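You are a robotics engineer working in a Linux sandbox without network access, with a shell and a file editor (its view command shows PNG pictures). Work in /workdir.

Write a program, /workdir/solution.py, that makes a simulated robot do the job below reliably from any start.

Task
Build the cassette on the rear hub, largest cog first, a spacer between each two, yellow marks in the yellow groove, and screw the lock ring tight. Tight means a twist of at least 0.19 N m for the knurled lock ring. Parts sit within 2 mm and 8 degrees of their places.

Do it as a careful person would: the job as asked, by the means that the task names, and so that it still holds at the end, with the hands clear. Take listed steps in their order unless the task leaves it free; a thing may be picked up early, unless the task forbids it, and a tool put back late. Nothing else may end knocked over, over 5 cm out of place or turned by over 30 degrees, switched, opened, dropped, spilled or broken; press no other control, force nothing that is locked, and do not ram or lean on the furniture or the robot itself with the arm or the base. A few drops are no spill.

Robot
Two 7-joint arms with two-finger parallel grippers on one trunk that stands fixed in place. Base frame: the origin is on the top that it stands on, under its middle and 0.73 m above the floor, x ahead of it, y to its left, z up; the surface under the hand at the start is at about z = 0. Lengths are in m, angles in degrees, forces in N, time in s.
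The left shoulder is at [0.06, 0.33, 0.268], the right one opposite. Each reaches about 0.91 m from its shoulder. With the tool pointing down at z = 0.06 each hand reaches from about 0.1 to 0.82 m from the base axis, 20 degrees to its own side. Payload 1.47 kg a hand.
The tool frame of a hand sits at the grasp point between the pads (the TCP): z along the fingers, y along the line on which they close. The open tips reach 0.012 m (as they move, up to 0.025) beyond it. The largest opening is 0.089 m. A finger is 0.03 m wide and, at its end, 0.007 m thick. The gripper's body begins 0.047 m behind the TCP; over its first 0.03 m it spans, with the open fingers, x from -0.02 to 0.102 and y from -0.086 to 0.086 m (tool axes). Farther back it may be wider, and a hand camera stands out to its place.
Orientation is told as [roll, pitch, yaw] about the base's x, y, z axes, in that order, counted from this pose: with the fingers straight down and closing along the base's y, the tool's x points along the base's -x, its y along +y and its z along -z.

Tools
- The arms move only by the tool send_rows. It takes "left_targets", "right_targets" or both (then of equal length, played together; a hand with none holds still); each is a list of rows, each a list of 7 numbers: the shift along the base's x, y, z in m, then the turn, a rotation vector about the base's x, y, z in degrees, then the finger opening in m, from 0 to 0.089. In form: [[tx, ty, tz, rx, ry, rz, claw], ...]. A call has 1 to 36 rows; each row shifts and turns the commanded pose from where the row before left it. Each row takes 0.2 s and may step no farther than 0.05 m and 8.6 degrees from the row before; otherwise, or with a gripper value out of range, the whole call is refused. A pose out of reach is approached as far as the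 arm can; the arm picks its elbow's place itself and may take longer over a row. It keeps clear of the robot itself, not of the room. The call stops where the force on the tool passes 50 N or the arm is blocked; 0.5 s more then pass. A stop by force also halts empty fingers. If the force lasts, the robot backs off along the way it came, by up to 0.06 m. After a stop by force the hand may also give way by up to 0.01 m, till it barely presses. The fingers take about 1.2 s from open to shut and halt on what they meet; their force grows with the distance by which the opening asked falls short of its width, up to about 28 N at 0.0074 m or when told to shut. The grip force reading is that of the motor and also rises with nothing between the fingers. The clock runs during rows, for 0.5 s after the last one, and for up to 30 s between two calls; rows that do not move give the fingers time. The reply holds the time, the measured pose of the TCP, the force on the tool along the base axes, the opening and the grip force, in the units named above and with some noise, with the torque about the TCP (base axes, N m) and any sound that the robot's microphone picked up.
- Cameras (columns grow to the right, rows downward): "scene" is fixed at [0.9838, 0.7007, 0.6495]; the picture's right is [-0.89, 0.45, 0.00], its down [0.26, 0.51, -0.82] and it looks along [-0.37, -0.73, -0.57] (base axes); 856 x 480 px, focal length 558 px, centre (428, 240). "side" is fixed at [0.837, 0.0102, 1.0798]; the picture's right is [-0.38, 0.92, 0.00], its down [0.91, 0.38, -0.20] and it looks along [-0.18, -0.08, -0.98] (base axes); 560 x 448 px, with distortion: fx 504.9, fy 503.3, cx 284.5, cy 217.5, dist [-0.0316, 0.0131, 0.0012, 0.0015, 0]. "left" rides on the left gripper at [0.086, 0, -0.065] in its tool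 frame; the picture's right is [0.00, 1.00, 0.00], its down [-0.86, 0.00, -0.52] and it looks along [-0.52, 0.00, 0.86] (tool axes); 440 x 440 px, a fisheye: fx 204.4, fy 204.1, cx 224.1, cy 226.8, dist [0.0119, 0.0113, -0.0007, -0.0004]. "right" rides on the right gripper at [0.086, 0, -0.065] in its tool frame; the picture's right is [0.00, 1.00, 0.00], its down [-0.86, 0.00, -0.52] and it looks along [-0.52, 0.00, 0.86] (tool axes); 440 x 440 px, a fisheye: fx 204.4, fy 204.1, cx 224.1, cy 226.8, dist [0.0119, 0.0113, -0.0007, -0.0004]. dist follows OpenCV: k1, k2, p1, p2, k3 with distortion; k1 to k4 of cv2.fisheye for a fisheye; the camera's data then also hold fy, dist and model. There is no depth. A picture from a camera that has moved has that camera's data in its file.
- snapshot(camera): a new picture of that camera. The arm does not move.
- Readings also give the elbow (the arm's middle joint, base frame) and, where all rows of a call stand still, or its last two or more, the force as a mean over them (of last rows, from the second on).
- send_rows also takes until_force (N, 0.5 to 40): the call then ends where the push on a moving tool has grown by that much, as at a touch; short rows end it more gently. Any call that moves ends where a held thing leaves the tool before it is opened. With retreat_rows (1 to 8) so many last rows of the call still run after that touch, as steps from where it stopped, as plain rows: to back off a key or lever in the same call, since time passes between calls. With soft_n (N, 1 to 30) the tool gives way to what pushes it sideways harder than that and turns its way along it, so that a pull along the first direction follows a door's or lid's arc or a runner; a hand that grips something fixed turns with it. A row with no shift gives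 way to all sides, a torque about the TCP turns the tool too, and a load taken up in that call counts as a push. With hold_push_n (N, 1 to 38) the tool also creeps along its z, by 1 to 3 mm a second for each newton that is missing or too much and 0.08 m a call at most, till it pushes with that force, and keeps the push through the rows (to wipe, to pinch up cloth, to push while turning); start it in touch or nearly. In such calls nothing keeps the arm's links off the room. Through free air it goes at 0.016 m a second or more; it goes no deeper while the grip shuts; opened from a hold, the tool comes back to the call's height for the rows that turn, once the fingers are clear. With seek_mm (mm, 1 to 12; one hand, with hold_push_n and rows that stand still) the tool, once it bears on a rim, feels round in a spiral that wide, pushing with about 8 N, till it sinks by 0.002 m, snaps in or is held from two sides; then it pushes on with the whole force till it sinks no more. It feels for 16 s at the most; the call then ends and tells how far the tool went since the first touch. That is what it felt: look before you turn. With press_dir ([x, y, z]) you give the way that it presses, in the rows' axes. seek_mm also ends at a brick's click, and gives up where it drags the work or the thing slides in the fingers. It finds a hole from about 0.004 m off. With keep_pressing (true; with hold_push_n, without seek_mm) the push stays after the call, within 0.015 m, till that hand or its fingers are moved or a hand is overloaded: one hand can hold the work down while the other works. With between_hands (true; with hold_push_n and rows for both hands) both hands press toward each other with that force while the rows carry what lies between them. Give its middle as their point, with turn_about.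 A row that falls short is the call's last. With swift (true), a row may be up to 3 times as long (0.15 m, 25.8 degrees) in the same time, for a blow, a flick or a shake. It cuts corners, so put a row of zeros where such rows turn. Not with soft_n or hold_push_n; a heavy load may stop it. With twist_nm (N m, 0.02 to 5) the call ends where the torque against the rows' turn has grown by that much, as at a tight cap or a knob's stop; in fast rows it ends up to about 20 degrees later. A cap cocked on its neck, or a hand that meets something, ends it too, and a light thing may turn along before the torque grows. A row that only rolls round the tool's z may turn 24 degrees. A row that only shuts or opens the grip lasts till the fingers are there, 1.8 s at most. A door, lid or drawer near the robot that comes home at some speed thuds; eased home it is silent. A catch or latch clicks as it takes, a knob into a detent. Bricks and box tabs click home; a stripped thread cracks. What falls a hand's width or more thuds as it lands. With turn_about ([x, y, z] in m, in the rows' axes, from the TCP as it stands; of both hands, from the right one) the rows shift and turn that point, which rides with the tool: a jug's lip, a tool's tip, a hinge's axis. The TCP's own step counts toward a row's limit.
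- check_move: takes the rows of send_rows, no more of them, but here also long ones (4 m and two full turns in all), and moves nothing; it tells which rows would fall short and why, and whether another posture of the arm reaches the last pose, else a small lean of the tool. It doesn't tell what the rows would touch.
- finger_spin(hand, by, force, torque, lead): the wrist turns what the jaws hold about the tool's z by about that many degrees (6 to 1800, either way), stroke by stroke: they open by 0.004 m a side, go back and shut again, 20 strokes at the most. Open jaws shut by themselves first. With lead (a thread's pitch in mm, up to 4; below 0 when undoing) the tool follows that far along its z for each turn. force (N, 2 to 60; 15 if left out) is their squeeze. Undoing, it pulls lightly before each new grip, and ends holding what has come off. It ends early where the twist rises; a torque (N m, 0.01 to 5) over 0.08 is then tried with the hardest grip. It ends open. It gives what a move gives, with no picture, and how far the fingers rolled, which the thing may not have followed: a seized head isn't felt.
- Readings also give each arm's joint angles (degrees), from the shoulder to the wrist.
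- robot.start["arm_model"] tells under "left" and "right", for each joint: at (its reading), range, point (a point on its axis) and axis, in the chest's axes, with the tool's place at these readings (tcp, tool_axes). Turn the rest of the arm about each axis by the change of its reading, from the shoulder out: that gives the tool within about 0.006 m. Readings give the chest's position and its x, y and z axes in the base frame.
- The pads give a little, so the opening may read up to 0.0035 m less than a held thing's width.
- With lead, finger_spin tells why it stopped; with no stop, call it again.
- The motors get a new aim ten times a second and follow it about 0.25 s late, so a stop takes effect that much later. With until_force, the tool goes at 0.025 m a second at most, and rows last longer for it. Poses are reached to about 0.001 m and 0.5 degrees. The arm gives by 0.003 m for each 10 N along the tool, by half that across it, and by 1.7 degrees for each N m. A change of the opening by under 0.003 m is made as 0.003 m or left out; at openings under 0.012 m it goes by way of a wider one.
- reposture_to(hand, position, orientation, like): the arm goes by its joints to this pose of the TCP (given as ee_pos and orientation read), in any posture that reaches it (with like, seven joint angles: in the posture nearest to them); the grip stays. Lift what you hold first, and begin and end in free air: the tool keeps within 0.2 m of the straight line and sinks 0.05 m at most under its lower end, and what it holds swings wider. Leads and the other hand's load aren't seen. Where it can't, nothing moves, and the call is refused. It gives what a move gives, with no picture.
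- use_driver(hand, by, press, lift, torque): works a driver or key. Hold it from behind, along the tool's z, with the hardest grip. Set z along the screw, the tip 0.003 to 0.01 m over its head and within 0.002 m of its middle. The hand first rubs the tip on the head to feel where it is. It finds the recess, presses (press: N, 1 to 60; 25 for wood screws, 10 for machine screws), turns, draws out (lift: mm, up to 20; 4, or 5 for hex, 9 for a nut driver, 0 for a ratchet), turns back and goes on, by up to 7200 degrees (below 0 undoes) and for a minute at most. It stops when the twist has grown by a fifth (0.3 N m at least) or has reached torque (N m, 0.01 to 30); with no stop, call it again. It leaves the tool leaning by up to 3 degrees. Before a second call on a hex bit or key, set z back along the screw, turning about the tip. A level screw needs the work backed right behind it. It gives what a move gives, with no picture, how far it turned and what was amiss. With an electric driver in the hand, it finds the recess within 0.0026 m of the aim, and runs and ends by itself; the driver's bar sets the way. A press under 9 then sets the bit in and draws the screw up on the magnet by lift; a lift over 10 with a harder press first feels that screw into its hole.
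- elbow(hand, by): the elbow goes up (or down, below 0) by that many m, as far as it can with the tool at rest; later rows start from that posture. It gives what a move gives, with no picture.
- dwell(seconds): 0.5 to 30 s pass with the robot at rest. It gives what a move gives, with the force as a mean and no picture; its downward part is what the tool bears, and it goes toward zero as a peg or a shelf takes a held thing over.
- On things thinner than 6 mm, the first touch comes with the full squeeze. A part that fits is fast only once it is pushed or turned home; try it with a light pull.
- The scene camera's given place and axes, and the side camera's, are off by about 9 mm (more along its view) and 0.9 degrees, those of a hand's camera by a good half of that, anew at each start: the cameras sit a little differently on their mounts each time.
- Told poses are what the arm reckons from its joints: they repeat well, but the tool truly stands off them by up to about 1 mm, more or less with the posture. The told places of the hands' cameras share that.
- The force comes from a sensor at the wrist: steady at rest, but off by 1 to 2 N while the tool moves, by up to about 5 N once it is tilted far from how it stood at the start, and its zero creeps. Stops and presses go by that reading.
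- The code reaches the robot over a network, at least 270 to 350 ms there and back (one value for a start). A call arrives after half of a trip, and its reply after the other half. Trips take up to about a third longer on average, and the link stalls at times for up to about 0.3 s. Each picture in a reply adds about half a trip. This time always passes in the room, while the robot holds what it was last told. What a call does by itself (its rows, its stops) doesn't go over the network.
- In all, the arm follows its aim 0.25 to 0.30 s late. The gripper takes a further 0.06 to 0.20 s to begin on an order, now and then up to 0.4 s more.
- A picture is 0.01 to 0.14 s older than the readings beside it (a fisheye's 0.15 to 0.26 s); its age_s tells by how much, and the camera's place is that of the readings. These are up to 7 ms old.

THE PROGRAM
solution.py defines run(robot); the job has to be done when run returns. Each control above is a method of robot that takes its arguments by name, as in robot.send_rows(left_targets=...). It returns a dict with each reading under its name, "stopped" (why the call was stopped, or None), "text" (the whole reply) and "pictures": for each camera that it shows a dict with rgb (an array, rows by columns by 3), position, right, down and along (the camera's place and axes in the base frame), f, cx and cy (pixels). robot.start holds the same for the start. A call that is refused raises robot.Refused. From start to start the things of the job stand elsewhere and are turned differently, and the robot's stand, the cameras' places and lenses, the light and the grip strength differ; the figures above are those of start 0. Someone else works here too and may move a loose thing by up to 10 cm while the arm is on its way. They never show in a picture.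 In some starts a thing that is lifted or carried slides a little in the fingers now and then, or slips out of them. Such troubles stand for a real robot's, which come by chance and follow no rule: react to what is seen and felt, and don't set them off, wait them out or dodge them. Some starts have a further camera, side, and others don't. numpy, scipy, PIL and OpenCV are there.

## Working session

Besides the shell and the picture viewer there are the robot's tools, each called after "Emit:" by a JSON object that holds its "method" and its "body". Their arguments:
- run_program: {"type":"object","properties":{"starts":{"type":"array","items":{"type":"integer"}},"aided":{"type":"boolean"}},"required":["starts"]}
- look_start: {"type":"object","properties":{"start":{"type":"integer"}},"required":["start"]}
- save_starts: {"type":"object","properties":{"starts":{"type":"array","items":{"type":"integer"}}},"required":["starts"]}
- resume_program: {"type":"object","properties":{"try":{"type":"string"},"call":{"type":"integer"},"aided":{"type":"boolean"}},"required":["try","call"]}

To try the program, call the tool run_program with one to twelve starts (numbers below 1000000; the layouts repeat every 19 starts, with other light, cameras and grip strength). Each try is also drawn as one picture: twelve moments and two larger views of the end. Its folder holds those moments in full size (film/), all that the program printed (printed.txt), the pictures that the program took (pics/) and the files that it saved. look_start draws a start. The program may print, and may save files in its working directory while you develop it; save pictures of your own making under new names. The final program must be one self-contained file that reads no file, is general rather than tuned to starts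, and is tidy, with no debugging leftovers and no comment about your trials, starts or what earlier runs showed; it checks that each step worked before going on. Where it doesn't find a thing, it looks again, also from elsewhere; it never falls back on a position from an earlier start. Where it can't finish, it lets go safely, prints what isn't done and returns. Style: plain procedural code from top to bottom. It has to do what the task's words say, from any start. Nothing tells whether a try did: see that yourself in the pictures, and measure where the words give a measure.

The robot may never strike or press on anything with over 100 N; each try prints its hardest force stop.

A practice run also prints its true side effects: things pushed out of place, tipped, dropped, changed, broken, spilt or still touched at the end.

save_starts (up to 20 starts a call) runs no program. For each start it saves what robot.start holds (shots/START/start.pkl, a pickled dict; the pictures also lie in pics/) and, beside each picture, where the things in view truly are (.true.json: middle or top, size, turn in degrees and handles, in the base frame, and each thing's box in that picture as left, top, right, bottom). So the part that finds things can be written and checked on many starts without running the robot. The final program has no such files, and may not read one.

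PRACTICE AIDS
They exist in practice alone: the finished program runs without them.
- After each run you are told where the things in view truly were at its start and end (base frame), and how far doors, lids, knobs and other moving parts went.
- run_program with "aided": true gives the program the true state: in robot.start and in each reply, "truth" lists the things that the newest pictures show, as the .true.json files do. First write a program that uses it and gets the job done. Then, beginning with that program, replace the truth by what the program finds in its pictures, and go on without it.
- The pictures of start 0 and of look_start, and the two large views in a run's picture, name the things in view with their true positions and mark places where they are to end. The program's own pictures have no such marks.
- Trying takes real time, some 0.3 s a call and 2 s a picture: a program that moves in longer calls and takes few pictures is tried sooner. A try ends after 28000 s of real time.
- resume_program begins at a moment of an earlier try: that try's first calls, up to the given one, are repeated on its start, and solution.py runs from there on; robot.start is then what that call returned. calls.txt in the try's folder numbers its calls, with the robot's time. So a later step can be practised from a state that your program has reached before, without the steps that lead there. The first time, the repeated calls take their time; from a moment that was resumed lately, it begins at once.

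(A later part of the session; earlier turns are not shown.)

```bash
cd /workdir && cat src/v0.py src/v1.py; cat ed.py lg.py
```

```text
import cv2
import numpy as np
from numpy.lib.stride_tricks import sliding_window_view
from scipy.optimize import linear_sum_assignment
from scipy.spatial.transform import Rotation

UP = np.array([0.0, 0.0, 1.0])
ANY, BLUE, YELLOW, DARK, BRIGHT, RED = range(6)
TINTS = np.array([[0, 0, 0], [-1, 0, 1], [0.6, 0.4, -1], [-0.4, -0.4, -0.4], [0.4, 0.4, 0.4], [1, -0.7, -0.3]], np.float32)


def heading(azimuth):
    return np.array([np.cos(np.radians(azimuth)), np.sin(np.radians(azimuth)), 0.0])


def turn(vector):
    return Rotation.from_rotvec(vector, degrees=True).as_matrix()


def wrap(angle, period=360.0):
    return (angle + period / 2) % period - period / 2


def make_view(picture):
    image = cv2.GaussianBlur(picture["rgb"].astype(np.float32), (0, 0), 0.6)
    axes = np.array([picture["right"], picture["down"], picture["along"]], float)
    return dict(image=image, position=np.array(picture["position"], float), axes=Rotation.from_matrix(axes).as_matrix(),
                focal=np.array([picture["f"], picture["fy"]]), centre=np.array([picture["cx"], picture["cy"]]),
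                dist=np.array(picture["dist"], float))


def mounted(view, mount):
    return dict(view, position=view["position"] + mount[:3] @ view["axes"], axes=turn(mount[3:6]) @ view["axes"])


def project(view, points):
    local = (points - view["position"]) @ view["axes"].T
    radius = np.hypot(local[..., 0], local[..., 1]) + 1e-12
    angle = np.arctan2(radius, local[..., 2])
    bent = angle * np.polyval([*view["dist"][3::-1], 1.0], angle ** 2)
    return view["centre"] + view["focal"] * local[..., :2] * (bent / radius)[..., None]


def in_picture(view, pixels):
    size = np.array(view["image"].shape[1::-1])
    return (np.linalg.norm(pixels - view["centre"], axis=-1) < 232) & ((pixels > 3) & (pixels < size - 4)).all(axis=-1)


def sample(view, pixels):
    pixels = pixels.astype(np.float32)
    return cv2.remap(view["image"], pixels[..., 0], pixels[..., 1], cv2.INTER_CUBIC, borderMode=cv2.BORDER_REPLICATE)


def outline(points, z, kind, depth=0.0, step=0.001):
    closed = np.vstack([points, points[:1]])
    along = np.r_[0, np.cumsum(np.linalg.norm(np.diff(closed, axis=0), axis=1))]
    count = int(along[-1] / step)
    at = (np.arange(count) + 0.5) * along[-1] / count
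    before, here, after = (np.c_[np.interp((at + d) % along[-1], along, closed[:, 0]), np.interp((at + d) % along[-1], along, closed[:, 1])] for d in (-step / 2, 0, step / 2))
    chord = after - before
    length = np.linalg.norm(chord, axis=1)
    rows = np.c_[here, np.full(count, z), chord[:, 1] / length, -chord[:, 0] / length, np.zeros(count), np.full(count, depth), np.full(count, kind)]
    return rows[length > 0.95 * step]


def circle(radius, centre=(0, 0)):
    angle = np.linspace(0, 2 * np.pi, 180, endpoint=False)
    return np.c_[np.cos(angle), np.sin(angle)] * radius + centre


def box(x0, x1, half):
    return np.array([[x0, -half], [x1, -half], [x1, half], [x0, half]])


def find_edges(view, shape, origin, axes, reach, hidden=None):
    points = origin + shape[:, :3] @ axes.T
    normals = shape[:, 3:6] @ axes.T
    sight = view["position"] - points
    local = shape[:, :3] - (shape[:, 6] * ((sight * normals).sum(axis=1) > 0))[:, None] * UP
    local[:, 2] *= np.sign((view["position"] - origin) @ axes[:, 2])
    points = origin + local @ axes.T
    pixels = project(view, points)
    tangent = project(view, points + 1e-4 * np.cross(axes[:, 2], normals)) - pixels
    across = tangent[:, ::-1] * [1, -1] / np.linalg.norm(tangent, axis=1)[:, None]
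    across *= np.sign(((project(view, points + 1e-4 * normals) - pixels) * across).sum(axis=1))[:, None]
    keep = in_picture(view, pixels)
    if hidden is not None:
        keep &= ~hidden(view["position"], points)
    local, pixels, across, kind = local[keep], pixels[keep], across[keep], shape[keep, 7].astype(int)
    if not keep.any():
        return local, pixels, across, np.zeros(0)
    offsets = np.arange(-reach - 1, reach + 1.01, 0.5)
    profile = sample(view, pixels[:, None] + offsets[:, None] * across[:, None])
    slope = profile[:, :-2] - profile[:, 2:]
    slope = np.where((kind == ANY)[:, None], np.linalg.norm(slope, axis=2) * 0.7, np.einsum("ntc,nc->nt", slope, TINTS[kind]))
    inner = slope[:, 1:-1]
    peaks = np.where((inner >= slope[:, :-2]) & (inner > slope[:, 2:]), inner, 0)
    best = np.argmax(peaks * np.exp(-0.5 * (offsets[2:-2] / reach) ** 2), axis=1)
    index = np.arange(len(best))
    low, top, high = slope[index, best], slope[index, best + 1], slope[index, best + 2]
    shift = offsets[best + 2] + 0.25 * np.clip((high - low) / np.maximum(2 * top - low - high, 1e-6), -1, 1)
    weight = np.clip((peaks[index, best] - 2) / 8, 0, 1)
    return local, pixels + shift[:, None] * across, across, weight


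def fit(scene, guess, spread, reaches=(3, 2, 1.5, 1.5), hidden=None):
    guess, spread = np.array(guess, float), np.array(spread, float)
    x = guess.copy()
    for reach in reaches:
        edges = [find_edges(*item, reach, hidden) for item in scene(x)]

        def misses(x):
            return np.concatenate([((project(view, origin + local @ axes.T) - found) * across).sum(axis=1)
                                   for (view, _, origin, axes), (local, found, across, _) in zip(scene(x), edges)])

        weight = np.concatenate([edge[3] for edge in edges])
        miss = misses(x)
        slopes = np.array([(misses(x + step) - miss) / 0.01 for step in np.diag(0.01 * spread)]).T
        change = np.zeros(len(x))
        for scale in np.geomspace(reach, max(0.3, reach / 5), 8):
            trust = weight / (1 + ((miss + slopes @ change) / scale) ** 2) ** 2
            change = -np.linalg.solve(slopes.T @ (trust[:, None] * slopes) + np.eye(len(x)),
                                      slopes.T @ (trust * miss) + (x - guess) / spread)
        x += change * spread
    miss = miss + slopes @ change
    fit.last = (edges, miss, weight)
    return x, float((weight * (np.abs(miss) < 0.6)).sum() / max(len(miss), 30))


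def behind_cylinder(eye, points, centre, radius, low, high):
    ray = eye - points
    rise = np.where(np.abs(ray[:, 2]) < 1e-6, 1e-6, ray[:, 2])
    limits = np.clip(np.sort([(low - points[:, 2]) / rise, (high - points[:, 2]) / rise], axis=0), 0, 1)
    offset = points[:, :2] - centre[:2]
    nearest = np.clip(-(offset * ray[:, :2]).sum(axis=1) / ((ray[:, :2] ** 2).sum(axis=1) + 1e-12), *limits)
    return (limits[1] > limits[0]) & (np.linalg.norm(offset + nearest[:, None] * ray[:, :2], axis=1) < radius)
from v0 import *
LEVEL = np.eye(3)
TOOTH = np.array([[0, 1.6], [0.07, 1.4], [0.2, -1.0], [0.3, -2.65], [0.4, -3.65], [0.5, -3.9]])


def azimuth(direction):
    return float(np.degrees(np.arctan2(direction[1], direction[0])))


def at_height(position, z):
    return np.r_[position[:2], z]


def tilt(axes):
    return float(np.degrees(np.arccos(min(1.0, abs(axes[2, 2])))))


def tip_radius(teeth):
    return 0.00635 / np.sin(np.pi / teeth) + 0.002


def cog_shape(teeth):
    tip = tip_radius(teeth)
    angle = np.arange(0, 360, 0.25)
    rays = np.c_[np.cos(np.radians(angle)), np.sin(np.radians(angle))]
    rim = tip - 0.002 + 0.001 * np.interp(np.abs(wrap(angle * teeth / 360, 1)), *TOOTH.T)
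    bore = np.where((np.abs(wrap(angle, 40)) < 7.5) | (np.abs(wrap(angle)) < 11.5), 0.0166, 0.0178)
    parts = [outline(rays * rim[:, None], 0.001, ANY, 0.002, 0.0012), outline((rays * bore[:, None])[::-1], 0.001, ANY, 0.002, 0.0008),
             outline(box(0.0165, min(0.027, tip - 0.0063), 0.0026), 0.001, YELLOW, 0, 0.0006)]
    hole = min(0.0059, (tip - 0.0322) / 2)
    if hole > 0.002:
        parts += [outline(circle(hole, heading(20 + 40 * k)[:2] * (tip - 0.0088 - hole))[::-1], 0.001, ANY, 0.002, 0.0015) for k in range(9)]
    return np.vstack(parts)


PLATE = outline(box(-0.065, 0.065, 0.065), 0.010, BLUE, 0, 0.005)
FLANGE = outline(circle(0.028), 0.0857, ANY, 0.002, 0.002)
HUB_END = np.vstack([outline(circle(0.00605), 0.1353, BRIGHT, 0, 0.001), outline(box(0.0088, 0.015, 0.00275), 0.1278, YELLOW, 0, 0.001)])
HUB = np.vstack([PLATE, FLANGE, HUB_END])
SPACER_RIM = outline(circle(0.0208), 0.0015, DARK, 0.003, 0.0015)
SPACER = np.vstack([SPACER_RIM, outline(circle(0.0178)[::-1], 0.0015, DARK, 0.003, 0.0015)])
RING = np.vstack([outline(circle(0.0197), 0.004, RED, 0.008, 0.0015), outline(circle(0.0055)[::-1], 0.004, RED, 0, 0.0008)])
SLOTS = 0.052 * np.arange(-2, 3)
RACK = np.vstack([outline(box(x - 0.0055, x + 0.0055, 0.038), 0.02, YELLOW, 0.012, 0.003) for x in SLOTS])
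UPRIGHT = (28, 24, 21, 18, 16)
FLAT = (14, 13, 12)
COGS = {teeth: cog_shape(teeth) for teeth in UPRIGHT + FLAT}
SPACERS = tuple(f"spacer {k}" for k in range(1, 8))
SHAPES = {**COGS, **dict.fromkeys(SPACERS, SPACER), "lock ring": RING}
RADIUS = {part: float(np.linalg.norm(shape[:, :2], axis=1).max()) for part, shape in SHAPES.items()}
THICKNESS = {part: 2 * float(shape[0, 2]) for part, shape in SHAPES.items()}


def rectify(view, origin, axes, half, grain):
    ticks = np.arange(-half, half + 1) * grain
    pixels = project(view, origin + ticks[None, :, None] * axes[:, 0] + ticks[:, None, None] * axes[:, 1])
    return sample(view, pixels), in_picture(view, pixels)


def edge_field(image, seen, kind):
    dx, dy = (cv2.Sobel(image, cv2.CV_32F, *order, scale=1 / 8) * seen[..., None] for order in ((1, 0), (0, 1)))
    if kind == ANY:
        field = np.dstack([(dx * dx - dy * dy).sum(axis=2), 2 * (dx * dy).sum(axis=2)]) / ((dx * dx + dy * dy).sum(axis=2, keepdims=True) + 12)
    else:
        field = -np.dstack([dx @ TINTS[kind], dy @ TINTS[kind]])
        field /= np.sqrt((field ** 2).sum(axis=2, keepdims=True) + 60)
    return cv2.GaussianBlur(field, (0, 0), 0.7)


def search(views, shape, origin, axes, reach, angles=(0,), grain=0.0007, count=1):
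    size, span = int(np.linalg.norm(shape[:, :2], axis=1).max() / grain) + 2, int(reach / grain)
    kinds = np.unique(shape[:, 7]).astype(int)
    patches = [rectify(view, origin + shape[:, 2].mean() * axes[:, 2], axes, size + span, grain) for view in views]
    field = np.mean([np.dstack([edge_field(*patch, kind) for kind in kinds]) for patch in patches], axis=0)
    windows = sliding_window_view(np.ascontiguousarray(field.transpose(2, 0, 1)), (2 * span + 1,) * 2, axis=(1, 2))
    layer = 2 * np.searchsorted(kinds, shape[:, 7])
    best, best_angle = np.full(windows.shape[3:], -1.0), np.zeros(windows.shape[3:])
    for angle in angles:
        spin = np.exp(1j * np.radians(angle))
        place, normal = shape[:, :2] @ [1, 1j] * spin / grain + size * (1 + 1j), shape[:, 3:5] @ [1, 1j] * spin
        normal = np.where(shape[:, 7] == ANY, normal ** 2, 2 * normal).astype(np.complex64)
        row, column = np.rint(place.imag).astype(int), np.rint(place.real).astype(int)
        scores = np.tensordot(normal.real, windows[layer, row, column], 1) + np.tensordot(normal.imag, windows[layer + 1, row, column], 1)
        scores /= np.abs(normal).sum()
        best_angle[scores > best] = angle
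        best = np.maximum(best, scores)
    found = []
    for _ in range(count):
        _, score, _, place = cv2.minMaxLoc(best)
        found.append((score, origin + axes[:, :2] @ (np.array(place) - span) * grain, axes @ turn(best_angle[place[::-1]] * UP)))
        cv2.circle(best, place, size, -1, -1)
    return found


def refine(views, shape, origin, axes, spread, reaches=(2.5, 1.5, 1.5), hidden=None):
    def scene(x):
        return [(view, shape, origin + axes @ x[:3], axes @ turn(x[3:])) for view in views]
    x, quality = fit(scene, np.zeros(6), spread, reaches, hidden)
    return (quality, *scene(x)[0][2:])


def best_of(found):
    return max(found, key=lambda item: item[0])


def match(views, part, origin, axes, reach, spin=15, depth=0.001, lean=1.0):
    if part not in COGS:
        spin = 0
    _, origin, axes = search(views, SHAPES[part], origin, axes, reach, np.arange(-spin, spin + 0.1, 1.5), max(0.0007, reach / 14))[0]
    return refine(views, SHAPES[part], origin, axes, [0.002, 0.002, depth, lean, lean, 3 if spin else 0.001])


def leanings(limit, step):
    return [turn(angle * heading(side)) for angle in np.arange(0, limit + 1, step)
            for side in np.linspace(0, 360, max(1, round(360 * np.sin(np.radians(angle)) / step)), endpoint=False)]


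def yellow_marks(views, centre, reach, count):
    grain, heights = 0.001, np.arange(0, 0.135, 0.003)
    half = int(reach / grain)
    layers = []
    for z in heights:
        spots = []
        for image, seen in (rectify(view, at_height(centre, z), LEVEL, half, grain) for view in views):
            tint = (image[..., :2].min(axis=2) - image[..., 2]) / (image[..., 0] + 30)
            spots.append(seen * (cv2.GaussianBlur(tint, (0, 0), 1.5) - 0.7 * cv2.GaussianBlur(tint, (0, 0), 5)))
        layers.append(np.min(spots, axis=0))
    layers = np.array(layers)
    best, marks = layers.max(axis=0), []
    for _ in range(count):
        column, row = cv2.minMaxLoc(best)[3]
        marks.append(at_height(centre + grain * np.array([column - half, row - half, 0]), heights[layers[:, row, column].argmax()]))
        cv2.circle(best, (column, row), 12, -1, -1)
    return marks


def round_spots(views, part, centre, reach, count):
    found = [item for z in np.arange(0.002, 0.145, 0.004) for item in search(views, SHAPES[part], at_height(centre, z), LEVEL, reach, grain=0.0012, count=count)]
    spots = []
    for _, origin, _ in sorted(found, key=lambda item: -item[0]):
        if all(np.linalg.norm((origin - spot)[:2]) > 0.015 for spot in spots):
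            spots.append(origin)
    return spots[:count]


def landmark(part):
    return np.array([min(0.0217, RADIUS[part] / 2 + 0.005) if part in COGS else 0, 0, 0])


def pose_around(views, part, seed):
    shape, grain, cog = SHAPES[part].copy(), max(0.0008, RADIUS[part] / 35), part in COGS
    shape[:, :3] -= landmark(part)
    spins, depths, reach = (range(0, 360, 3), (0,), 0.004) if cog else ((0,), (-0.008, -0.004, 0, 0.004, 0.008), 0.008)
    found = [search(views, shape, seed + depth * UP, axes, reach, spins, grain)[0] for axes in leanings(90 if cog else 60, 10) for depth in depths]
    fits = []
    for _, origin, axes in sorted(found, key=lambda item: -item[0])[:4]:
        _, origin, axes = best_of(search(views, shape, origin + depth * axes[:, 2], axes @ lean, 0.003, range(-4, 5, 2) if cog else (0,), grain)[0]
                                  for lean in leanings(8, 4) for depth in (-0.003, 0, 0.003))
        fits.append(refine(views, SHAPES[part], origin - axes @ landmark(part), axes, [0.002, 0.002, 0.003, 4, 4, 3 if cog else 0.001], (3, 2, 1.5, 1.5)))
    return best_of(fits)


def hub_hides(centre, loaded):
    def hidden(eye, points):
        offset = points[:, :2] - centre[:2]
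        near_side = ((eye - points)[:, :2] * offset).sum(axis=1) > 0.02 * np.linalg.norm(offset, axis=1)
        z = points[:, 2]
        return np.where(z > 0.132, near_side, behind_cylinder(eye, points, centre, 0.0075, 0.12, 0.136)
                        | (z < 0.1) & behind_cylinder(eye, points, centre, 0.021, 0.07, 0.13)
                        | (z < 0.05) & behind_cylinder(eye, points, centre, 0.031, 0.01, 0.09)
                        | (z < 0.09) & loaded & behind_cylinder(eye, points, centre, 0.06, 0.092, 0.1))
    return hidden


def fit_hub(views, centre, slack, loaded):
    _, centre, axes = search(views[:1], PLATE, centre, LEVEL, 0.04, range(0, 90, 3), 0.002)[0]
    groove = max((azimuth(axes[:, 0]) + quarter for quarter in (0, 90, 180, 270)),
                 key=lambda a: search(views[:1], HUB_END, centre, turn(a * UP), 0.015)[0][0])

    def scene(x):
        return [(mounted(view, x), HUB, np.r_[x[6:8], 0], turn(x[8] * UP)) for view in views]
    spread = np.r_[slack * np.array([0.005, 0.005, 0.01, 0.6, 0.6, 0.6]), 0.01, 0.01, 3]
    x, _ = fit(scene, np.r_[np.zeros(6), centre[:2], groove], spread, (20, 14, 8, 4, 2, 1.5, 1.5), hub_hides(centre, loaded))
    worst = min(refine([view], *rest, [0.0005, 0.0005, 1e-5, 0.001, 0.001, 0.1], (1.5,), hub_hides(centre, loaded))[0] for view, *rest in scene(x))
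    return worst, x[:6], np.r_[x[6:8], 0], float(wrap(x[8]))
import re
s=open('src/m.py').read()
def sub(a,b,n=1):
    global s
    assert s.count(a)>=1,a
    assert n==0 or s.count(a)==n,(a,s.count(a))
    s=s.replace(a,b)
def func(name,new):
    global s
    m=re.search(r'^def '+name+r'\(.*?(?=^def |\Z)',s,re.S|re.M); assert m,name
    s=s[:m.start()]+(new.strip('\n')+'\n\n\n' if new else '')+s[m.end():]
def save(): open('src/m.py','w').write(s)
# lg.py RUN : compact summary of each start's log
import sys,glob,re
for d in sorted(glob.glob(f'runs/{sys.argv[1]}_*'),key=lambda d:int(d.split('start')[1])):
    L=open(d+'/log.txt').read().split('\n'); seated=[l for l in L if ' seated ' in l]
    print('==',d[5:],L[-2][:60],'| last:',seated[-1].split('] ',1)[1][:50] if seated else '', '|',open(d+'/printed.txt').read().strip()[:150])
    for l in L:
        if re.search(sys.argv[2] if len(sys.argv)>2 else 'MISHAP|SLIP|INJECT|Error|set down',l): print('  ',l[:170])
```

Emit:
{"method": "run_program", "body": {"starts": [20,30,36,45,46,47,48,49,50,51,52,53], "aided": true}}

```text
start 20: the program ran to its end; ended at 1209 s after 526 calls; force stops 0; side effects: none; picture: runs/023_start20/film.png
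truly, at the start (base frame, m): rear hub middle [0.583, 0.136, 0.068], turned 84.0 degrees; twenty eight tooth cog middle [0.472, -0.218, 0.067], turned -74.0 degrees; twenty four tooth cog middle [0.522, -0.204, 0.059], turned -74.0 degrees; twenty one tooth cog middle [0.672, -0.161, 0.053], turned -74.0 degrees; eighteen tooth cog middle [0.572, -0.189, 0.047], turned -74.0 degrees; sixteen tooth cog middle [0.622, -0.175, 0.043], turned -74.0 degrees; fourteen tooth cog middle [0.448, -0.09, 0.022], turned 141.0 degrees; thirteen tooth cog middle [0.624, -0.039, 0.022], turned 56.0 degrees; twelve tooth cog middle [0.536, -0.065, 0.022], turned 176.0 degrees; cassette spacer middle [0.668, 0.283, 0.023], turned 86.0 degrees; cassette spacer middle [0.674, 0.363, 0.023], turned 86.0 degrees; cassette spacer middle [0.68, 0.443, 0.023], turned 86.0 degrees; cassette spacer middle [0.589, 0.289, 0.023], turned 86.0 degrees; cassette spacer middle [0.594, 0.369, 0.023], turned 86.0 degrees; cassette spacer middle [0.6, 0.448, 0.023], turned 86.0 degrees; cassette spacer middle [0.509, 0.294, 0.023], turned 86.0 degrees
truly, at the end (base frame, m): rear hub middle [0.583, 0.136, 0.068], turned 84.0 degrees; twenty eight tooth cog middle [0.583, 0.136, 0.093], turned 85.0 degrees; twenty four tooth cog middle [0.582, 0.136, 0.098], turned 85.0 degrees; twenty one tooth cog middle [0.582, 0.136, 0.103], turned 85.0 degrees; eighteen tooth cog middle [0.583, 0.136, 0.107], turned 85.0 degrees; sixteen tooth cog middle [0.583, 0.136, 0.112], turned 84.0 degrees; fourteen tooth cog middle [0.583, 0.136, 0.116], turned 83.0 degrees; thirteen tooth cog middle [0.582, 0.136, 0.121], turned 84.0 degrees; twelve tooth cog middle [0.583, 0.136, 0.126], turned 84.0 degrees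; cassette spacer middle [0.583, 0.136, 0.095], turned 8.0 degrees; cassette spacer middle [0.583, 0.136, 0.109], turned 95.0 degrees; cassette spacer middle [0.583, 0.136, 0.119], turned -5.0 degrees; cassette spacer middle [0.583, 0.136, 0.1], turned 9.0 degrees; cassette spacer middle [0.583, 0.136, 0.114], turned 73.0 degrees; cassette spacer middle [0.582, 0.136, 0.124], turned 87.0 degrees; cassette spacer middle [0.583, 0.136, 0.105], turned -10.0 degrees

start 30: the program ran to its end; ended at 1853 s after 704 calls; force stops 0; side effects: none; picture: runs/023_start30/film.png
truly, at the start (base frame, m): rear hub middle [0.564, -0.012, 0.068], turned 101.0 degrees; twenty eight tooth cog middle [0.477, -0.294, 0.067], turned -90.0 degrees; twenty four tooth cog middle [0.529, -0.294, 0.059], turned -90.0 degrees; twenty one tooth cog middle [0.685, -0.295, 0.053], turned -90.0 degrees; eighteen tooth cog middle [0.581, -0.294, 0.047], turned -90.0 degrees; sixteen tooth cog middle [0.633, -0.294, 0.043], turned -90.0 degrees; fourteen tooth cog middle [0.489, -0.164, 0.022], turned 125.0 degrees; thirteen tooth cog middle [0.673, -0.165, 0.022], turned 40.0 degrees; twelve tooth cog middle [0.581, -0.164, 0.022], turned 160.0 degrees; cassette spacer middle [0.646, 0.134, 0.023], turned 83.0 degrees; cassette spacer middle [0.655, 0.214, 0.023], turned 83.0 degrees; cassette spacer middle [0.665, 0.293, 0.023], turned 83.0 degrees; cassette spacer middle [0.567, 0.144, 0.023], turned 83.0 degrees; cassette spacer middle [0.576, 0.223, 0.023], turned 83.0 degrees; cassette spacer middle [0.585, 0.303, 0.023], turned 83.0 degrees; cassette spacer middle [0.487, 0.153, 0.023], turned 83.0 degrees
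truly, at the end (base frame, m): rear hub middle [0.627, -0.023, 0.068], turned 103.0 degrees; twenty eight tooth cog middle [0.627, -0.022, 0.093], turned 103.0 degrees; twenty four tooth cog middle [0.627, -0.022, 0.098], turned -76.0 degrees; twenty one tooth cog middle [0.626, -0.022, 0.103], turned -77.0 degrees; eighteen tooth cog middle [0.697, -0.11, 0.001], turned 144.0 degrees; sixteen tooth cog middle [0.652, -0.469, 0.043], turned -98.0 degrees; fourteen tooth cog middle [0.528, -0.322, 0.022], turned 116.0 degrees; thirteen tooth cog middle [0.675, -0.342, 0.018], turned 38.0 degrees; twelve tooth cog middle [0.569, -0.339, 0.01], turned 156.0 degrees; cassette spacer middle [0.627, -0.022, 0.095], turned -87.0 degrees; cassette spacer middle [0.655, 0.214, 0.023], turned 83.0 degrees; cassette spacer middle [0.665, 0.293, 0.023], turned 83.0 degrees; cassette spacer middle [0.626, -0.022, 0.1], turned 74.0 degrees; cassette spacer middle [0.576, 0.223, 0.023], turned 83.0 degrees; cassette spacer middle [0.585, 0.303, 0.023], turned 83.0 degrees; cassette spacer middle [0.626, -0.022, 0.105], turned 85.0 degrees
Stopped at 18: it would not go into its place. Not fitted: [18, 'spacer 4', 16, 'spacer 5', 14, 'spacer 6', 13, 'spacer 7', 12, 'lock ring']

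start 36: the program ran to its end; ended at 1244 s after 543 calls; force stops 0; side effects: none; picture: runs/023_start36/film.png
truly, at the start (base frame, m): rear hub middle [0.595, 0.083, 0.068], turned 85.0 degrees; twenty eight tooth cog middle [0.473, -0.199, 0.067], turned -100.0 degrees; twenty four tooth cog middle [0.525, -0.208, 0.059], turned -100.0 degrees; twenty one tooth cog middle [0.678, -0.236, 0.053], turned -100.0 degrees; eighteen tooth cog middle [0.576, -0.218, 0.047], turned -100.0 degrees; sixteen tooth cog middle [0.627, -0.227, 0.043], turned -100.0 degrees; fourteen tooth cog middle [0.508, -0.073, 0.022], turned 115.0 degrees; thirteen tooth cog middle [0.69, -0.106, 0.022], turned 30.0 degrees; twelve tooth cog middle [0.599, -0.09, 0.022], turned 150.0 degrees; cassette spacer middle [0.652, 0.224, 0.023], turned 82.0 degrees; cassette spacer middle [0.663, 0.303, 0.023], turned 82.0 degrees; cassette spacer middle [0.674, 0.383, 0.023], turned 82.0 degrees; cassette spacer middle [0.573, 0.235, 0.023], turned 82.0 degrees; cassette spacer middle [0.584, 0.314, 0.023], turned 82.0 degrees; cassette spacer middle [0.595, 0.394, 0.023], turned 82.0 degrees; cassette spacer middle [0.494, 0.246, 0.023], turned 82.0 degrees
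truly, at the end (base frame, m): rear hub middle [0.595, 0.083, 0.068], turned 85.0 degrees; twenty eight tooth cog middle [0.595, 0.083, 0.093], turned 86.0 degrees; twenty four tooth cog middle [0.595, 0.083, 0.098], turned 86.0 degrees; twenty one tooth cog middle [0.595, 0.083, 0.103], turned -94.0 degrees; eighteen tooth cog middle [0.595, 0.083, 0.107], turned 85.0 degrees; sixteen tooth cog middle [0.595, 0.083, 0.112], turned 86.0 degrees; fourteen tooth cog middle [0.595, 0.083, 0.116], turned 85.0 degrees; thirteen tooth cog middle [0.595, 0.083, 0.121], turned 86.0 degrees; twelve tooth cog middle [0.595, 0.083, 0.126], turned 85.0 degrees; cassette spacer middle [0.595, 0.083, 0.095], turned -99.0 degrees; cassette spacer middle [0.595, 0.083, 0.109], turned 68.0 degrees; cassette spacer middle [0.595, 0.083, 0.119], turned 83.0 degrees; cassette spacer middle [0.595, 0.083, 0.1], turned -90.0 degrees; cassette spacer middle [0.595, 0.083, 0.114], turned 71.0 degrees; cassette spacer middle [0.595, 0.083, 0.124], turned -8.0 degrees; cassette spacer middle [0.595, 0.083, 0.105], turned 43.0 degrees

start 45: the program ran to its end; ended at 1642 s after 747 calls; force stops 1, the hardest at 56 N; side effects: none; picture: runs/023_start45/film.png
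truly, at the start (base frame, m): rear hub middle [0.424, -0.016, 0.068], turned 82.0 degrees; twenty eight tooth cog middle [0.385, -0.3, 0.067], turned -93.0 degrees; twenty four tooth cog middle [0.436, -0.303, 0.059], turned -93.0 degrees; twenty one tooth cog middle [0.592, -0.311, 0.053], turned -93.0 degrees; eighteen tooth cog middle [0.488, -0.305, 0.047], turned -93.0 degrees; sixteen tooth cog middle [0.54, -0.308, 0.043], turned -93.0 degrees; fourteen tooth cog middle [0.403, -0.171, 0.022], turned 122.0 degrees; thirteen tooth cog middle [0.587, -0.18, 0.022], turned 37.0 degrees; twelve tooth cog middle [0.495, -0.176, 0.022], turned 157.0 degrees; cassette spacer middle [0.551, 0.122, 0.023], turned 87.0 degrees; cassette spacer middle [0.556, 0.202, 0.023], turned 87.0 degrees; cassette spacer middle [0.561, 0.282, 0.023], turned 87.0 degrees; cassette spacer middle [0.472, 0.127, 0.023], turned 87.0 degrees; cassette spacer middle [0.476, 0.207, 0.023], turned 87.0 degrees; cassette spacer middle [0.481, 0.287, 0.023], turned 87.0 degrees; cassette spacer middle [0.392, 0.132, 0.023], turned 87.0 degrees
truly, at the end (base frame, m): rear hub middle [0.394, -0.031, 0.068], turned 73.0 degrees; twenty eight tooth cog middle [0.394, -0.031, 0.093], turned 73.0 degrees; twenty four tooth cog middle [0.394, -0.031, 0.098], turned 73.0 degrees; twenty one tooth cog middle [0.394, -0.031, 0.103], turned 73.0 degrees; eighteen tooth cog middle [0.394, -0.031, 0.107], turned 74.0 degrees; sixteen tooth cog middle [0.394, -0.031, 0.112], turned 74.0 degrees; fourteen tooth cog middle [0.394, -0.031, 0.116], turned 74.0 degrees; thirteen tooth cog middle [0.394, -0.031, 0.121], turned 73.0 degrees; twelve tooth cog middle [0.394, -0.031, 0.126], turned 74.0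 degrees; cassette spacer middle [0.394, -0.031, 0.095], turned 65.0 degrees; cassette spacer middle [0.394, -0.031, 0.109], turned 79.0 degrees; cassette spacer middle [0.394, -0.031, 0.119], turned -1.0 degrees; cassette spacer middle [0.394, -0.031, 0.1], turned 4.0 degrees; cassette spacer middle [0.394, -0.031, 0.114], turned 39.0 degrees; cassette spacer middle [0.394, -0.031, 0.124], turned -6.0 degrees; cassette spacer middle [0.394, -0.031, 0.105], turned -16.0 degrees
Stopped at lock ring: it would not go into its place. Not fitted: ['lock ring']
ee_hands
    set_down(hand, part)
    ~~~~~~~~^^^^^^^^^^^^
  File "solution.py", line 862, in set_down
    rise(hand, TRAVEL + 0.06)
    ~~~~^^^^^^^^^^^^^^^^^^^^^
  File "solution.py", line 473, in rise
    go(hand, within_reach(hand, at_height(position, z), tool[:, 2]), tool)
    ~~^^^^^^^^^^^^^^^^^^^^^^^^^^^^^^^^^^^^^^^^^^^^^^^^^^^^^^^^^^^^^^^^^^^^
  File "solution.py", line 443, in go
    stopped = move(hand, position, axes, stride)
  File "solution.py", line 437, in move
    raise RuntimeError(f"the part slipped out of the {hand} hand")
RuntimeError: the part slipped out of the right hand

start 46: the program ran to its end; ended at 1459 s after 620 calls; force stops 0; side effects: none; picture: runs/023_start46/film.png
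truly, at the start (base frame, m): rear hub middle [0.595, 0.067, 0.068], turned 91.0 degrees; twenty eight tooth cog middle [0.469, -0.252, 0.067], turned -91.0 degrees; twenty four tooth cog middle [0.521, -0.253, 0.059], turned -91.0 degrees; twenty one tooth cog middle [0.677, -0.256, 0.053], turned -91.0 degrees; eighteen tooth cog middle [0.573, -0.254, 0.047], turned -91.0 degrees; sixteen tooth cog middle [0.625, -0.255, 0.043], turned -91.0 degrees; fourteen tooth cog middle [0.483, -0.122, 0.022], turned 124.0 degrees; thirteen tooth cog middle [0.667, -0.125, 0.022], turned 39.0 degrees; twelve tooth cog middle [0.575, -0.124, 0.022], turned 159.0 degrees; cassette spacer middle [0.616, 0.217, 0.023], turned 71.0 degrees; cassette spacer middle [0.641, 0.293, 0.023], turned 71.0 degrees; cassette spacer middle [0.667, 0.368, 0.023], turned 71.0 degrees; cassette spacer middle [0.54, 0.242, 0.023], turned 71.0 degrees; cassette spacer middle [0.565, 0.318, 0.023], turned 71.0 degrees; cassette spacer middle [0.591, 0.394, 0.023], turned 71.0 degrees; cassette spacer middle [0.464, 0.268, 0.023], turned 71.0 degrees
truly, at the end (base frame, m): rear hub middle [0.587, 0.07, 0.068], turned 91.0 degrees; twenty eight tooth cog middle [0.587, 0.07, 0.093], turned 91.0 degrees; twenty four tooth cog middle [0.587, 0.07, 0.098], turned 90.0 degrees; twenty one tooth cog middle [0.587, 0.07, 0.103], turned 90.0 degrees; eighteen tooth cog middle [0.587, 0.07, 0.107], turned 90.0 degrees; sixteen tooth cog middle [0.588, 0.07, 0.112], turned 91.0 degrees; fourteen tooth cog middle [0.587, 0.07, 0.116], turned 90.0 degrees; thirteen tooth cog middle [0.588, 0.07, 0.121], turned 90.0 degrees; twelve tooth cog middle [0.587, 0.07, 0.126], turned 90.0 degrees; cassette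 spacer middle [0.587, 0.07, 0.095], turned -93.0 degrees; cassette spacer middle [0.587, 0.07, 0.109], turned 62.0 degrees; cassette spacer middle [0.587, 0.07, 0.119], turned 62.0 degrees; cassette spacer middle [0.588, 0.07, 0.1], turned 68.0 degrees; cassette spacer middle [0.588, 0.07, 0.114], turned -9.0 degrees; cassette spacer middle [0.588, 0.07, 0.124], turned 33.0 degrees; cassette spacer middle [0.587, 0.07, 0.105], turned 59.0 degrees

start 47: the program ran to its end; ended at 1327 s after 558 calls; force stops 0; side effects: none; picture: runs/023_start47/film.png
truly, at the start (base frame, m): rear hub middle [0.598, 0.083, 0.068], turned 64.0 degrees; twenty eight tooth cog middle [0.489, -0.219, 0.067], turned -94.0 degrees; twenty four tooth cog middle [0.541, -0.223, 0.059], turned -94.0 degrees; twenty one tooth cog middle [0.697, -0.234, 0.053], turned -94.0 degrees; eighteen tooth cog middle [0.593, -0.226, 0.047], turned -94.0 degrees; sixteen tooth cog middle [0.645, -0.23, 0.043], turned -94.0 degrees; fourteen tooth cog middle [0.51, -0.09, 0.022], turned 121.0 degrees; thirteen tooth cog middle [0.694, -0.103, 0.022], turned 36.0 degrees; twelve tooth cog middle [0.602, -0.097, 0.022], turned 156.0 degrees; cassette spacer middle [0.68, 0.22, 0.023], turned 90.0 degrees; cassette spacer middle [0.68, 0.3, 0.023], turned 90.0 degrees; cassette spacer middle [0.68, 0.38, 0.023], turned 90.0 degrees; cassette spacer middle [0.6, 0.22, 0.023], turned 90.0 degrees; cassette spacer middle [0.6, 0.3, 0.023], turned 90.0 degrees; cassette spacer middle [0.6, 0.38, 0.023], turned 90.0 degrees; cassette spacer middle [0.52, 0.22, 0.023], turned 90.0 degrees
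truly, at the end (base frame, m): rear hub middle [0.594, 0.085, 0.068], turned 64.0 degrees; twenty eight tooth cog middle [0.594, 0.085, 0.093], turned 64.0 degrees; twenty four tooth cog middle [0.594, 0.084, 0.098], turned 65.0 degrees; twenty one tooth cog middle [0.594, 0.084, 0.103], turned 64.0 degrees; eighteen tooth cog middle [0.594, 0.085, 0.107], turned 63.0 degrees; sixteen tooth cog middle [0.594, 0.085, 0.112], turned 63.0 degrees; fourteen tooth cog middle [0.594, 0.084, 0.116], turned 64.0 degrees; thirteen tooth cog middle [0.594, 0.085, 0.121], turned 64.0 degrees; twelve tooth cog middle [0.594, 0.085, 0.126], turned 65.0 degrees; cassette spacer middle [0.594, 0.084, 0.105], turned -78.0 degrees; cassette spacer middle [0.594, 0.085, 0.114], turned 10.0 degrees; cassette spacer middle [0.594, 0.085, 0.119], turned 10.0 degrees; cassette spacer middle [0.594, 0.085, 0.095], turned -91.0 degrees; cassette spacer middle [0.594, 0.084, 0.109], turned 78.0 degrees; cassette spacer middle [0.594, 0.085, 0.124], turned 80.0 degrees; cassette spacer middle [0.594, 0.084, 0.1], turned -91.0 degrees

start 48: the program ran to its end; ended at 1475 s after 312 calls; force stops 0; side effects: cs cog21 on the floor; picture: runs/023_start48/film.png
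truly, at the start (base frame, m): rear hub middle [0.549, 0.095, 0.068], turned -86.0 degrees; twenty eight tooth cog middle [0.497, -0.209, 0.067], turned -90.0 degrees; twenty four tooth cog middle [0.549, -0.209, 0.059], turned -90.0 degrees; twenty one tooth cog middle [0.705, -0.21, 0.053], turned -90.0 degrees; eighteen tooth cog middle [0.601, -0.209, 0.047], turned -90.0 degrees; sixteen tooth cog middle [0.653, -0.21, 0.043], turned -90.0 degrees; fourteen tooth cog middle [0.51, -0.079, 0.022], turned 125.0 degrees; thirteen tooth cog middle [0.694, -0.08, 0.022], turned 40.0 degrees; twelve tooth cog middle [0.602, -0.079, 0.022], turned 160.0 degrees; cassette spacer middle [0.685, 0.256, 0.023], turned 96.0 degrees; cassette spacer middle [0.677, 0.335, 0.023], turned 96.0 degrees; cassette spacer middle [0.669, 0.415, 0.023], turned 96.0 degrees; cassette spacer middle [0.605, 0.248, 0.023], turned 96.0 degrees; cassette spacer middle [0.597, 0.328, 0.023], turned 96.0 degrees; cassette spacer middle [0.59, 0.407, 0.023], turned 96.0 degrees; cassette spacer middle [0.525, 0.24, 0.023], turned 96.0 degrees
truly, at the end (base frame, m): rear hub middle [0.549, 0.095, 0.068], turned -86.0 degrees; twenty eight tooth cog middle [0.549, 0.095, 0.093], turned -87.0 degrees; twenty four tooth cog middle [0.549, 0.094, 0.098], turned -88.0 degrees; twenty one tooth cog middle [0.754, -0.207, -0.729], turned -117.0 degrees; eighteen tooth cog middle [0.602, -0.209, 0.047], turned -90.0 degrees; sixteen tooth cog middle [0.654, -0.21, 0.043], turned -90.0 degrees; fourteen tooth cog middle [0.51, -0.079, 0.022], turned 125.0 degrees; thirteen tooth cog middle [0.694, -0.08, 0.022], turned 40.0 degrees; twelve tooth cog middle [0.602, -0.079, 0.022], turned 160.0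 degrees; cassette spacer middle [0.685, 0.256, 0.023], turned 96.0 degrees; cassette spacer middle [0.677, 0.335, 0.023], turned 96.0 degrees; cassette spacer middle [0.669, 0.415, 0.023], turned 96.0 degrees; cassette spacer middle [0.549, 0.094, 0.1], turned -82.0 degrees; cassette spacer middle [0.597, 0.328, 0.023], turned 96.0 degrees; cassette spacer middle [0.59, 0.407, 0.023], turned 96.0 degrees; cassette spacer middle [0.549, 0.095, 0.095], turned -86.0 degrees
Stopped at 21: it is nowhere to be seen. Not fitted: [21, 'spacer 3', 18, 'spacer 4', 16, 'spacer 5', 14, 'spacer 6', 13, 'spacer 7', 12, 'lock ring']

start 49: the program ran to its end; ended at 1948 s after 746 calls; force stops 0; side effects: none; picture: runs/023_start49/film.png
truly, at the start (base frame, m): rear hub middle [0.564, -0.012, 0.068], turned 101.0 degrees; twenty eight tooth cog middle [0.477, -0.294, 0.067], turned -90.0 degrees; twenty four tooth cog middle [0.529, -0.294, 0.059], turned -90.0 degrees; twenty one tooth cog middle [0.685, -0.295, 0.053], turned -90.0 degrees; eighteen tooth cog middle [0.581, -0.294, 0.047], turned -90.0 degrees; sixteen tooth cog middle [0.633, -0.294, 0.043], turned -90.0 degrees; fourteen tooth cog middle [0.489, -0.164, 0.022], turned 125.0 degrees; thirteen tooth cog middle [0.673, -0.165, 0.022], turned 40.0 degrees; twelve tooth cog middle [0.581, -0.164, 0.022], turned 160.0 degrees; cassette spacer middle [0.646, 0.134, 0.023], turned 83.0 degrees; cassette spacer middle [0.655, 0.214, 0.023], turned 83.0 degrees; cassette spacer middle [0.665, 0.293, 0.023], turned 83.0 degrees; cassette spacer middle [0.567, 0.144, 0.023], turned 83.0 degrees; cassette spacer middle [0.576, 0.223, 0.023], turned 83.0 degrees; cassette spacer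 middle [0.585, 0.303, 0.023], turned 83.0 degrees; cassette spacer middle [0.487, 0.153, 0.023], turned 83.0 degrees
truly, at the end (base frame, m): rear hub middle [0.564, -0.012, 0.068], turned 101.0 degrees; twenty eight tooth cog middle [0.564, -0.012, 0.093], turned 100.0 degrees; twenty four tooth cog middle [0.564, -0.012, 0.098], turned 101.0 degrees; twenty one tooth cog middle [0.564, -0.012, 0.103], turned 101.0 degrees; eighteen tooth cog middle [0.711, 0.092, 0.001], turned 118.0 degrees; sixteen tooth cog middle [0.633, -0.294, 0.043], turned -90.0 degrees; fourteen tooth cog middle [0.489, -0.164, 0.022], turned 125.0 degrees; thirteen tooth cog middle [0.673, -0.164, 0.022], turned 40.0 degrees; twelve tooth cog middle [0.581, -0.164, 0.022], turned 160.0 degrees; cassette spacer middle [0.564, -0.013, 0.095], turned -90.0 degrees; cassette spacer middle [0.653, 0.214, 0.023], turned 83.0 degrees; cassette spacer middle [0.663, 0.293, 0.023], turned 83.0 degrees; cassette spacer middle [0.564, -0.012, 0.1], turned 91.0 degrees; cassette spacer middle [0.574, 0.224, 0.023], turned 83.0 degrees; cassette spacer middle [0.584, 0.304, 0.023], turned 83.0 degrees; cassette spacer middle [0.564, -0.012, 0.105], turned 84.0 degrees
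Stopped at 18: it would not go into its place. Not fitted: [18, 'spacer 4', 16, 'spacer 5', 14, 'spacer 6', 13, 'spacer 7', 12, 'lock ring']

start 50: the program ran to its end; ended at 1954 s after 548 calls; force stops 0; side effects: none; picture: runs/023_start50/film.png
truly, at the start (base frame, m): rear hub middle [0.445, -0.03, 0.068], turned 79.0 degrees; twenty eight tooth cog middle [0.386, -0.316, 0.067], turned -93.0 degrees; twenty four tooth cog middle [0.438, -0.319, 0.059], turned -93.0 degrees; twenty one tooth cog middle [0.594, -0.326, 0.053], turned -93.0 degrees; eighteen tooth cog middle [0.49, -0.321, 0.047], turned -93.0 degrees; sixteen tooth cog middle [0.542, -0.324, 0.043], turned -93.0 degrees; fourteen tooth cog middle [0.404, -0.187, 0.022], turned 122.0 degrees; thirteen tooth cog middle [0.588, -0.196, 0.022], turned 37.0 degrees; twelve tooth cog middle [0.496, -0.191, 0.022], turned 157.0 degrees; cassette spacer middle [0.554, 0.139, 0.023], turned 83.0 degrees; cassette spacer middle [0.563, 0.218, 0.023], turned 83.0 degrees; cassette spacer middle [0.573, 0.298, 0.023], turned 83.0 degrees; cassette spacer middle [0.474, 0.149, 0.023], turned 83.0 degrees; cassette spacer middle [0.484, 0.228, 0.023], turned 83.0 degrees; cassette spacer middle [0.494, 0.307, 0.023], turned 83.0 degrees; cassette spacer middle [0.395, 0.158, 0.023], turned 83.0 degrees
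truly, at the end (base frame, m): rear hub middle [0.445, -0.03, 0.068], turned 79.0 degrees; twenty eight tooth cog middle [0.445, -0.03, 0.093], turned 78.0 degrees; twenty four tooth cog middle [0.445, -0.03, 0.098], turned 80.0 degrees; twenty one tooth cog middle [0.445, -0.029, 0.103], turned 79.0 degrees; eighteen tooth cog middle [0.445, -0.029, 0.107], turned 79.0 degrees; sixteen tooth cog middle [0.445, -0.029, 0.112], turned 79.0 degrees; fourteen tooth cog middle [0.316, 0.038, 0.001], turned 33.0 degrees; thirteen tooth cog middle [0.588, -0.196, 0.022], turned 37.0 degrees; twelve tooth cog middle [0.496, -0.191, 0.022], turned 157.0 degrees; cassette spacer middle [0.445, -0.03, 0.095], turned 82.0 degrees; cassette spacer middle [0.445, -0.029, 0.109], turned 33.0 degrees; cassette spacer middle [0.541, 0.146, 0.015], turned -107.0 degrees; cassette spacer middle [0.445, -0.029, 0.1], turned 85.0 degrees; cassette spacer middle [0.445, -0.03, 0.114], turned 54.0 degrees; cassette spacer middle [0.494, 0.175, 0.015], turned -8.0 degrees; cassette spacer middle [0.445, -0.029, 0.105], turned 45.0 degrees
Stopped at 14: it is nowhere to be seen. Not fitted: [14, 'spacer 6', 13, 'spacer 7', 12, 'lock ring']

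start 51: the program ran to its end; ended at 1245 s after 529 calls; force stops 0; side effects: none; picture: runs/023_start51/film.png
truly, at the start (base frame, m): rear hub middle [0.554, 0.026, 0.068], turned 81.0 degrees; twenty eight tooth cog middle [0.475, -0.272, 0.067], turned -96.0 degrees; twenty four tooth cog middle [0.527, -0.277, 0.059], turned -96.0 degrees; twenty one tooth cog middle [0.682, -0.293, 0.053], turned -96.0 degrees; eighteen tooth cog middle [0.578, -0.282, 0.047], turned -96.0 degrees; sixteen tooth cog middle [0.63, -0.287, 0.043], turned -96.0 degrees; fourteen tooth cog middle [0.5, -0.144, 0.022], turned 119.0 degrees; thirteen tooth cog middle [0.683, -0.162, 0.022], turned 34.0 degrees; twelve tooth cog middle [0.591, -0.153, 0.022], turned 154.0 degrees; cassette spacer middle [0.692, 0.201, 0.023], turned 98.0 degrees; cassette spacer middle [0.681, 0.28, 0.023], turned 98.0 degrees; cassette spacer middle [0.669, 0.359, 0.023], turned 98.0 degrees; cassette spacer middle [0.613, 0.189, 0.023], turned 98.0 degrees; cassette spacer middle [0.601, 0.269, 0.023], turned 98.0 degrees; cassette spacer middle [0.59, 0.348, 0.023], turned 98.0 degrees; cassette spacer middle [0.534, 0.178, 0.023], turned 98.0 degrees
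truly, at the end (base frame, m): rear hub middle [0.554, 0.026, 0.068], turned 81.0 degrees; twenty eight tooth cog middle [0.554, 0.026, 0.093], turned 82.0 degrees; twenty four tooth cog middle [0.554, 0.026, 0.098], turned -100.0 degrees; twenty one tooth cog middle [0.554, 0.026, 0.103], turned 82.0 degrees; eighteen tooth cog middle [0.554, 0.026, 0.107], turned 81.0 degrees; sixteen tooth cog middle [0.554, 0.026, 0.112], turned 82.0 degrees; fourteen tooth cog middle [0.554, 0.026, 0.116], turned 80.0 degrees; thirteen tooth cog middle [0.554, 0.026, 0.121], turned 81.0 degrees; twelve tooth cog middle [0.554, 0.026, 0.126], turned 81.0 degrees; cassette spacer middle [0.554, 0.026, 0.105], turned 90.0 degrees; cassette spacer middle [0.554, 0.026, 0.114], turned 88.0 degrees; cassette spacer middle [0.554, 0.026, 0.124], turned 6.0 degrees; cassette spacer middle [0.554, 0.026, 0.1], turned 96.0 degrees; cassette spacer middle [0.554, 0.026, 0.109], turned 90.0 degrees; cassette spacer middle [0.554, 0.027, 0.119], turned 98.0 degrees; cassette spacer middle [0.554, 0.026, 0.095], turned 98.0 degrees

start 52: the program ran to its end; ended at 1116 s after 401 calls; force stops 0; side effects: none; picture: runs/023_start52/film.png
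truly, at the start (base frame, m): rear hub middle [0.591, 0.093, 0.068], turned 81.0 degrees; twenty eight tooth cog middle [0.477, -0.236, 0.067], turned -95.0 degrees; twenty four tooth cog middle [0.529, -0.24, 0.059], turned -95.0 degrees; twenty one tooth cog middle [0.684, -0.253, 0.053], turned -95.0 degrees; eighteen tooth cog middle [0.581, -0.244, 0.047], turned -95.0 degrees; sixteen tooth cog middle [0.633, -0.248, 0.043], turned -95.0 degrees; fourteen tooth cog middle [0.499, -0.107, 0.022], turned 120.0 degrees; thirteen tooth cog middle [0.683, -0.122, 0.022], turned 35.0 degrees; twelve tooth cog middle [0.591, -0.115, 0.022], turned 155.0 degrees; cassette spacer middle [0.678, 0.272, 0.023], turned 101.0 degrees; cassette spacer middle [0.662, 0.35, 0.023], turned 101.0 degrees; cassette spacer middle [0.647, 0.429, 0.023], turned 101.0 degrees; cassette spacer middle [0.599, 0.256, 0.023], turned 101.0 degrees; cassette spacer middle [0.584, 0.335, 0.023], turned 101.0 degrees; cassette spacer middle [0.568, 0.413, 0.023], turned 101.0 degrees; cassette spacer middle [0.521, 0.241, 0.023], turned 101.0 degrees
truly, at the end (base frame, m): rear hub middle [0.581, 0.096, 0.068], turned 74.0 degrees; twenty eight tooth cog middle [0.581, 0.096, 0.093], turned 74.0 degrees; twenty four tooth cog middle [0.581, 0.096, 0.098], turned 74.0 degrees; twenty one tooth cog middle [0.58, 0.096, 0.103], turned 74.0 degrees; eighteen tooth cog middle [0.581, -0.244, 0.047], turned -95.0 degrees; sixteen tooth cog middle [0.632, -0.248, 0.043], turned -95.0 degrees; fourteen tooth cog middle [0.499, -0.107, 0.022], turned 120.0 degrees; thirteen tooth cog middle [0.683, -0.122, 0.022], turned 35.0 degrees; twelve tooth cog middle [0.591, -0.115, 0.022], turned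 155.0 degrees; cassette spacer middle [0.575, 0.089, 0.122], turned -3.0 degrees; cassette spacer middle [0.662, 0.35, 0.023], turned 101.0 degrees; cassette spacer middle [0.647, 0.429, 0.023], turned 101.0 degrees; cassette spacer middle [0.581, 0.096, 0.1], turned 93.0 degrees; cassette spacer middle [0.584, 0.335, 0.023], turned 101.0 degrees; cassette spacer middle [0.568, 0.413, 0.023], turned 101.0 degrees; cassette spacer middle [0.581, 0.096, 0.095], turned -81.0 degrees
Stopped at spacer 3: it is nowhere to be seen. Not fitted: ['spacer 3', 18, 'spacer 4', 16, 'spacer 5', 14, 'spacer 6', 13, 'spacer 7', 12, 'lock ring']

start 53: the program ran to its end; ended at 1261 s after 539 calls; force stops 0; side effects: none; picture: runs/023_start53/film.png
truly, at the start (base frame, m): rear hub middle [0.567, 0.08, 0.068], turned -88.0 degrees; twenty eight tooth cog middle [0.476, -0.246, 0.067], turned -83.0 degrees; twenty four tooth cog middle [0.527, -0.24, 0.059], turned -83.0 degrees; twenty one tooth cog middle [0.682, -0.221, 0.053], turned -83.0 degrees; eighteen tooth cog middle [0.579, -0.233, 0.047], turned -83.0 degrees; sixteen tooth cog middle [0.63, -0.227, 0.043], turned -83.0 degrees; fourteen tooth cog middle [0.472, -0.115, 0.022], turned 132.0 degrees; thirteen tooth cog middle [0.654, -0.093, 0.022], turned 47.0 degrees; twelve tooth cog middle [0.563, -0.104, 0.022], turned 167.0 degrees; cassette spacer middle [0.65, 0.224, 0.023], turned 83.0 degrees; cassette spacer middle [0.659, 0.304, 0.023], turned 83.0 degrees; cassette spacer middle [0.669, 0.383, 0.023], turned 83.0 degrees; cassette spacer middle [0.57, 0.234, 0.023], turned 83.0 degrees; cassette spacer middle [0.58, 0.313, 0.023], turned 83.0 degrees; cassette spacer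 middle [0.589, 0.393, 0.023], turned 83.0 degrees; cassette spacer middle [0.491, 0.243, 0.023], turned 83.0 degrees
truly, at the end (base frame, m): rear hub middle [0.567, 0.08, 0.068], turned -88.0 degrees; twenty eight tooth cog middle [0.567, 0.08, 0.093], turned -88.0 degrees; twenty four tooth cog middle [0.567, 0.08, 0.098], turned -88.0 degrees; twenty one tooth cog middle [0.566, 0.08, 0.103], turned -88.0 degrees; eighteen tooth cog middle [0.567, 0.08, 0.107], turned -88.0 degrees; sixteen tooth cog middle [0.567, 0.079, 0.112], turned -87.0 degrees; fourteen tooth cog middle [0.567, 0.08, 0.116], turned -88.0 degrees; thirteen tooth cog middle [0.567, 0.079, 0.121], turned -89.0 degrees; twelve tooth cog middle [0.567, 0.08, 0.126], turned -88.0 degrees; cassette spacer middle [0.566, 0.08, 0.095], turned -91.0 degrees; cassette spacer middle [0.567, 0.079, 0.109], turned 3.0 degrees; cassette spacer middle [0.567, 0.079, 0.119], turned 71.0 degrees; cassette spacer middle [0.567, 0.079, 0.1], turned -96.0 degrees; cassette spacer middle [0.567, 0.08, 0.114], turned 71.0 degrees; cassette spacer middle [0.567, 0.08, 0.124], turned 73.0 degrees; cassette spacer middle [0.566, 0.079, 0.105], turned 85.0 degrees
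```

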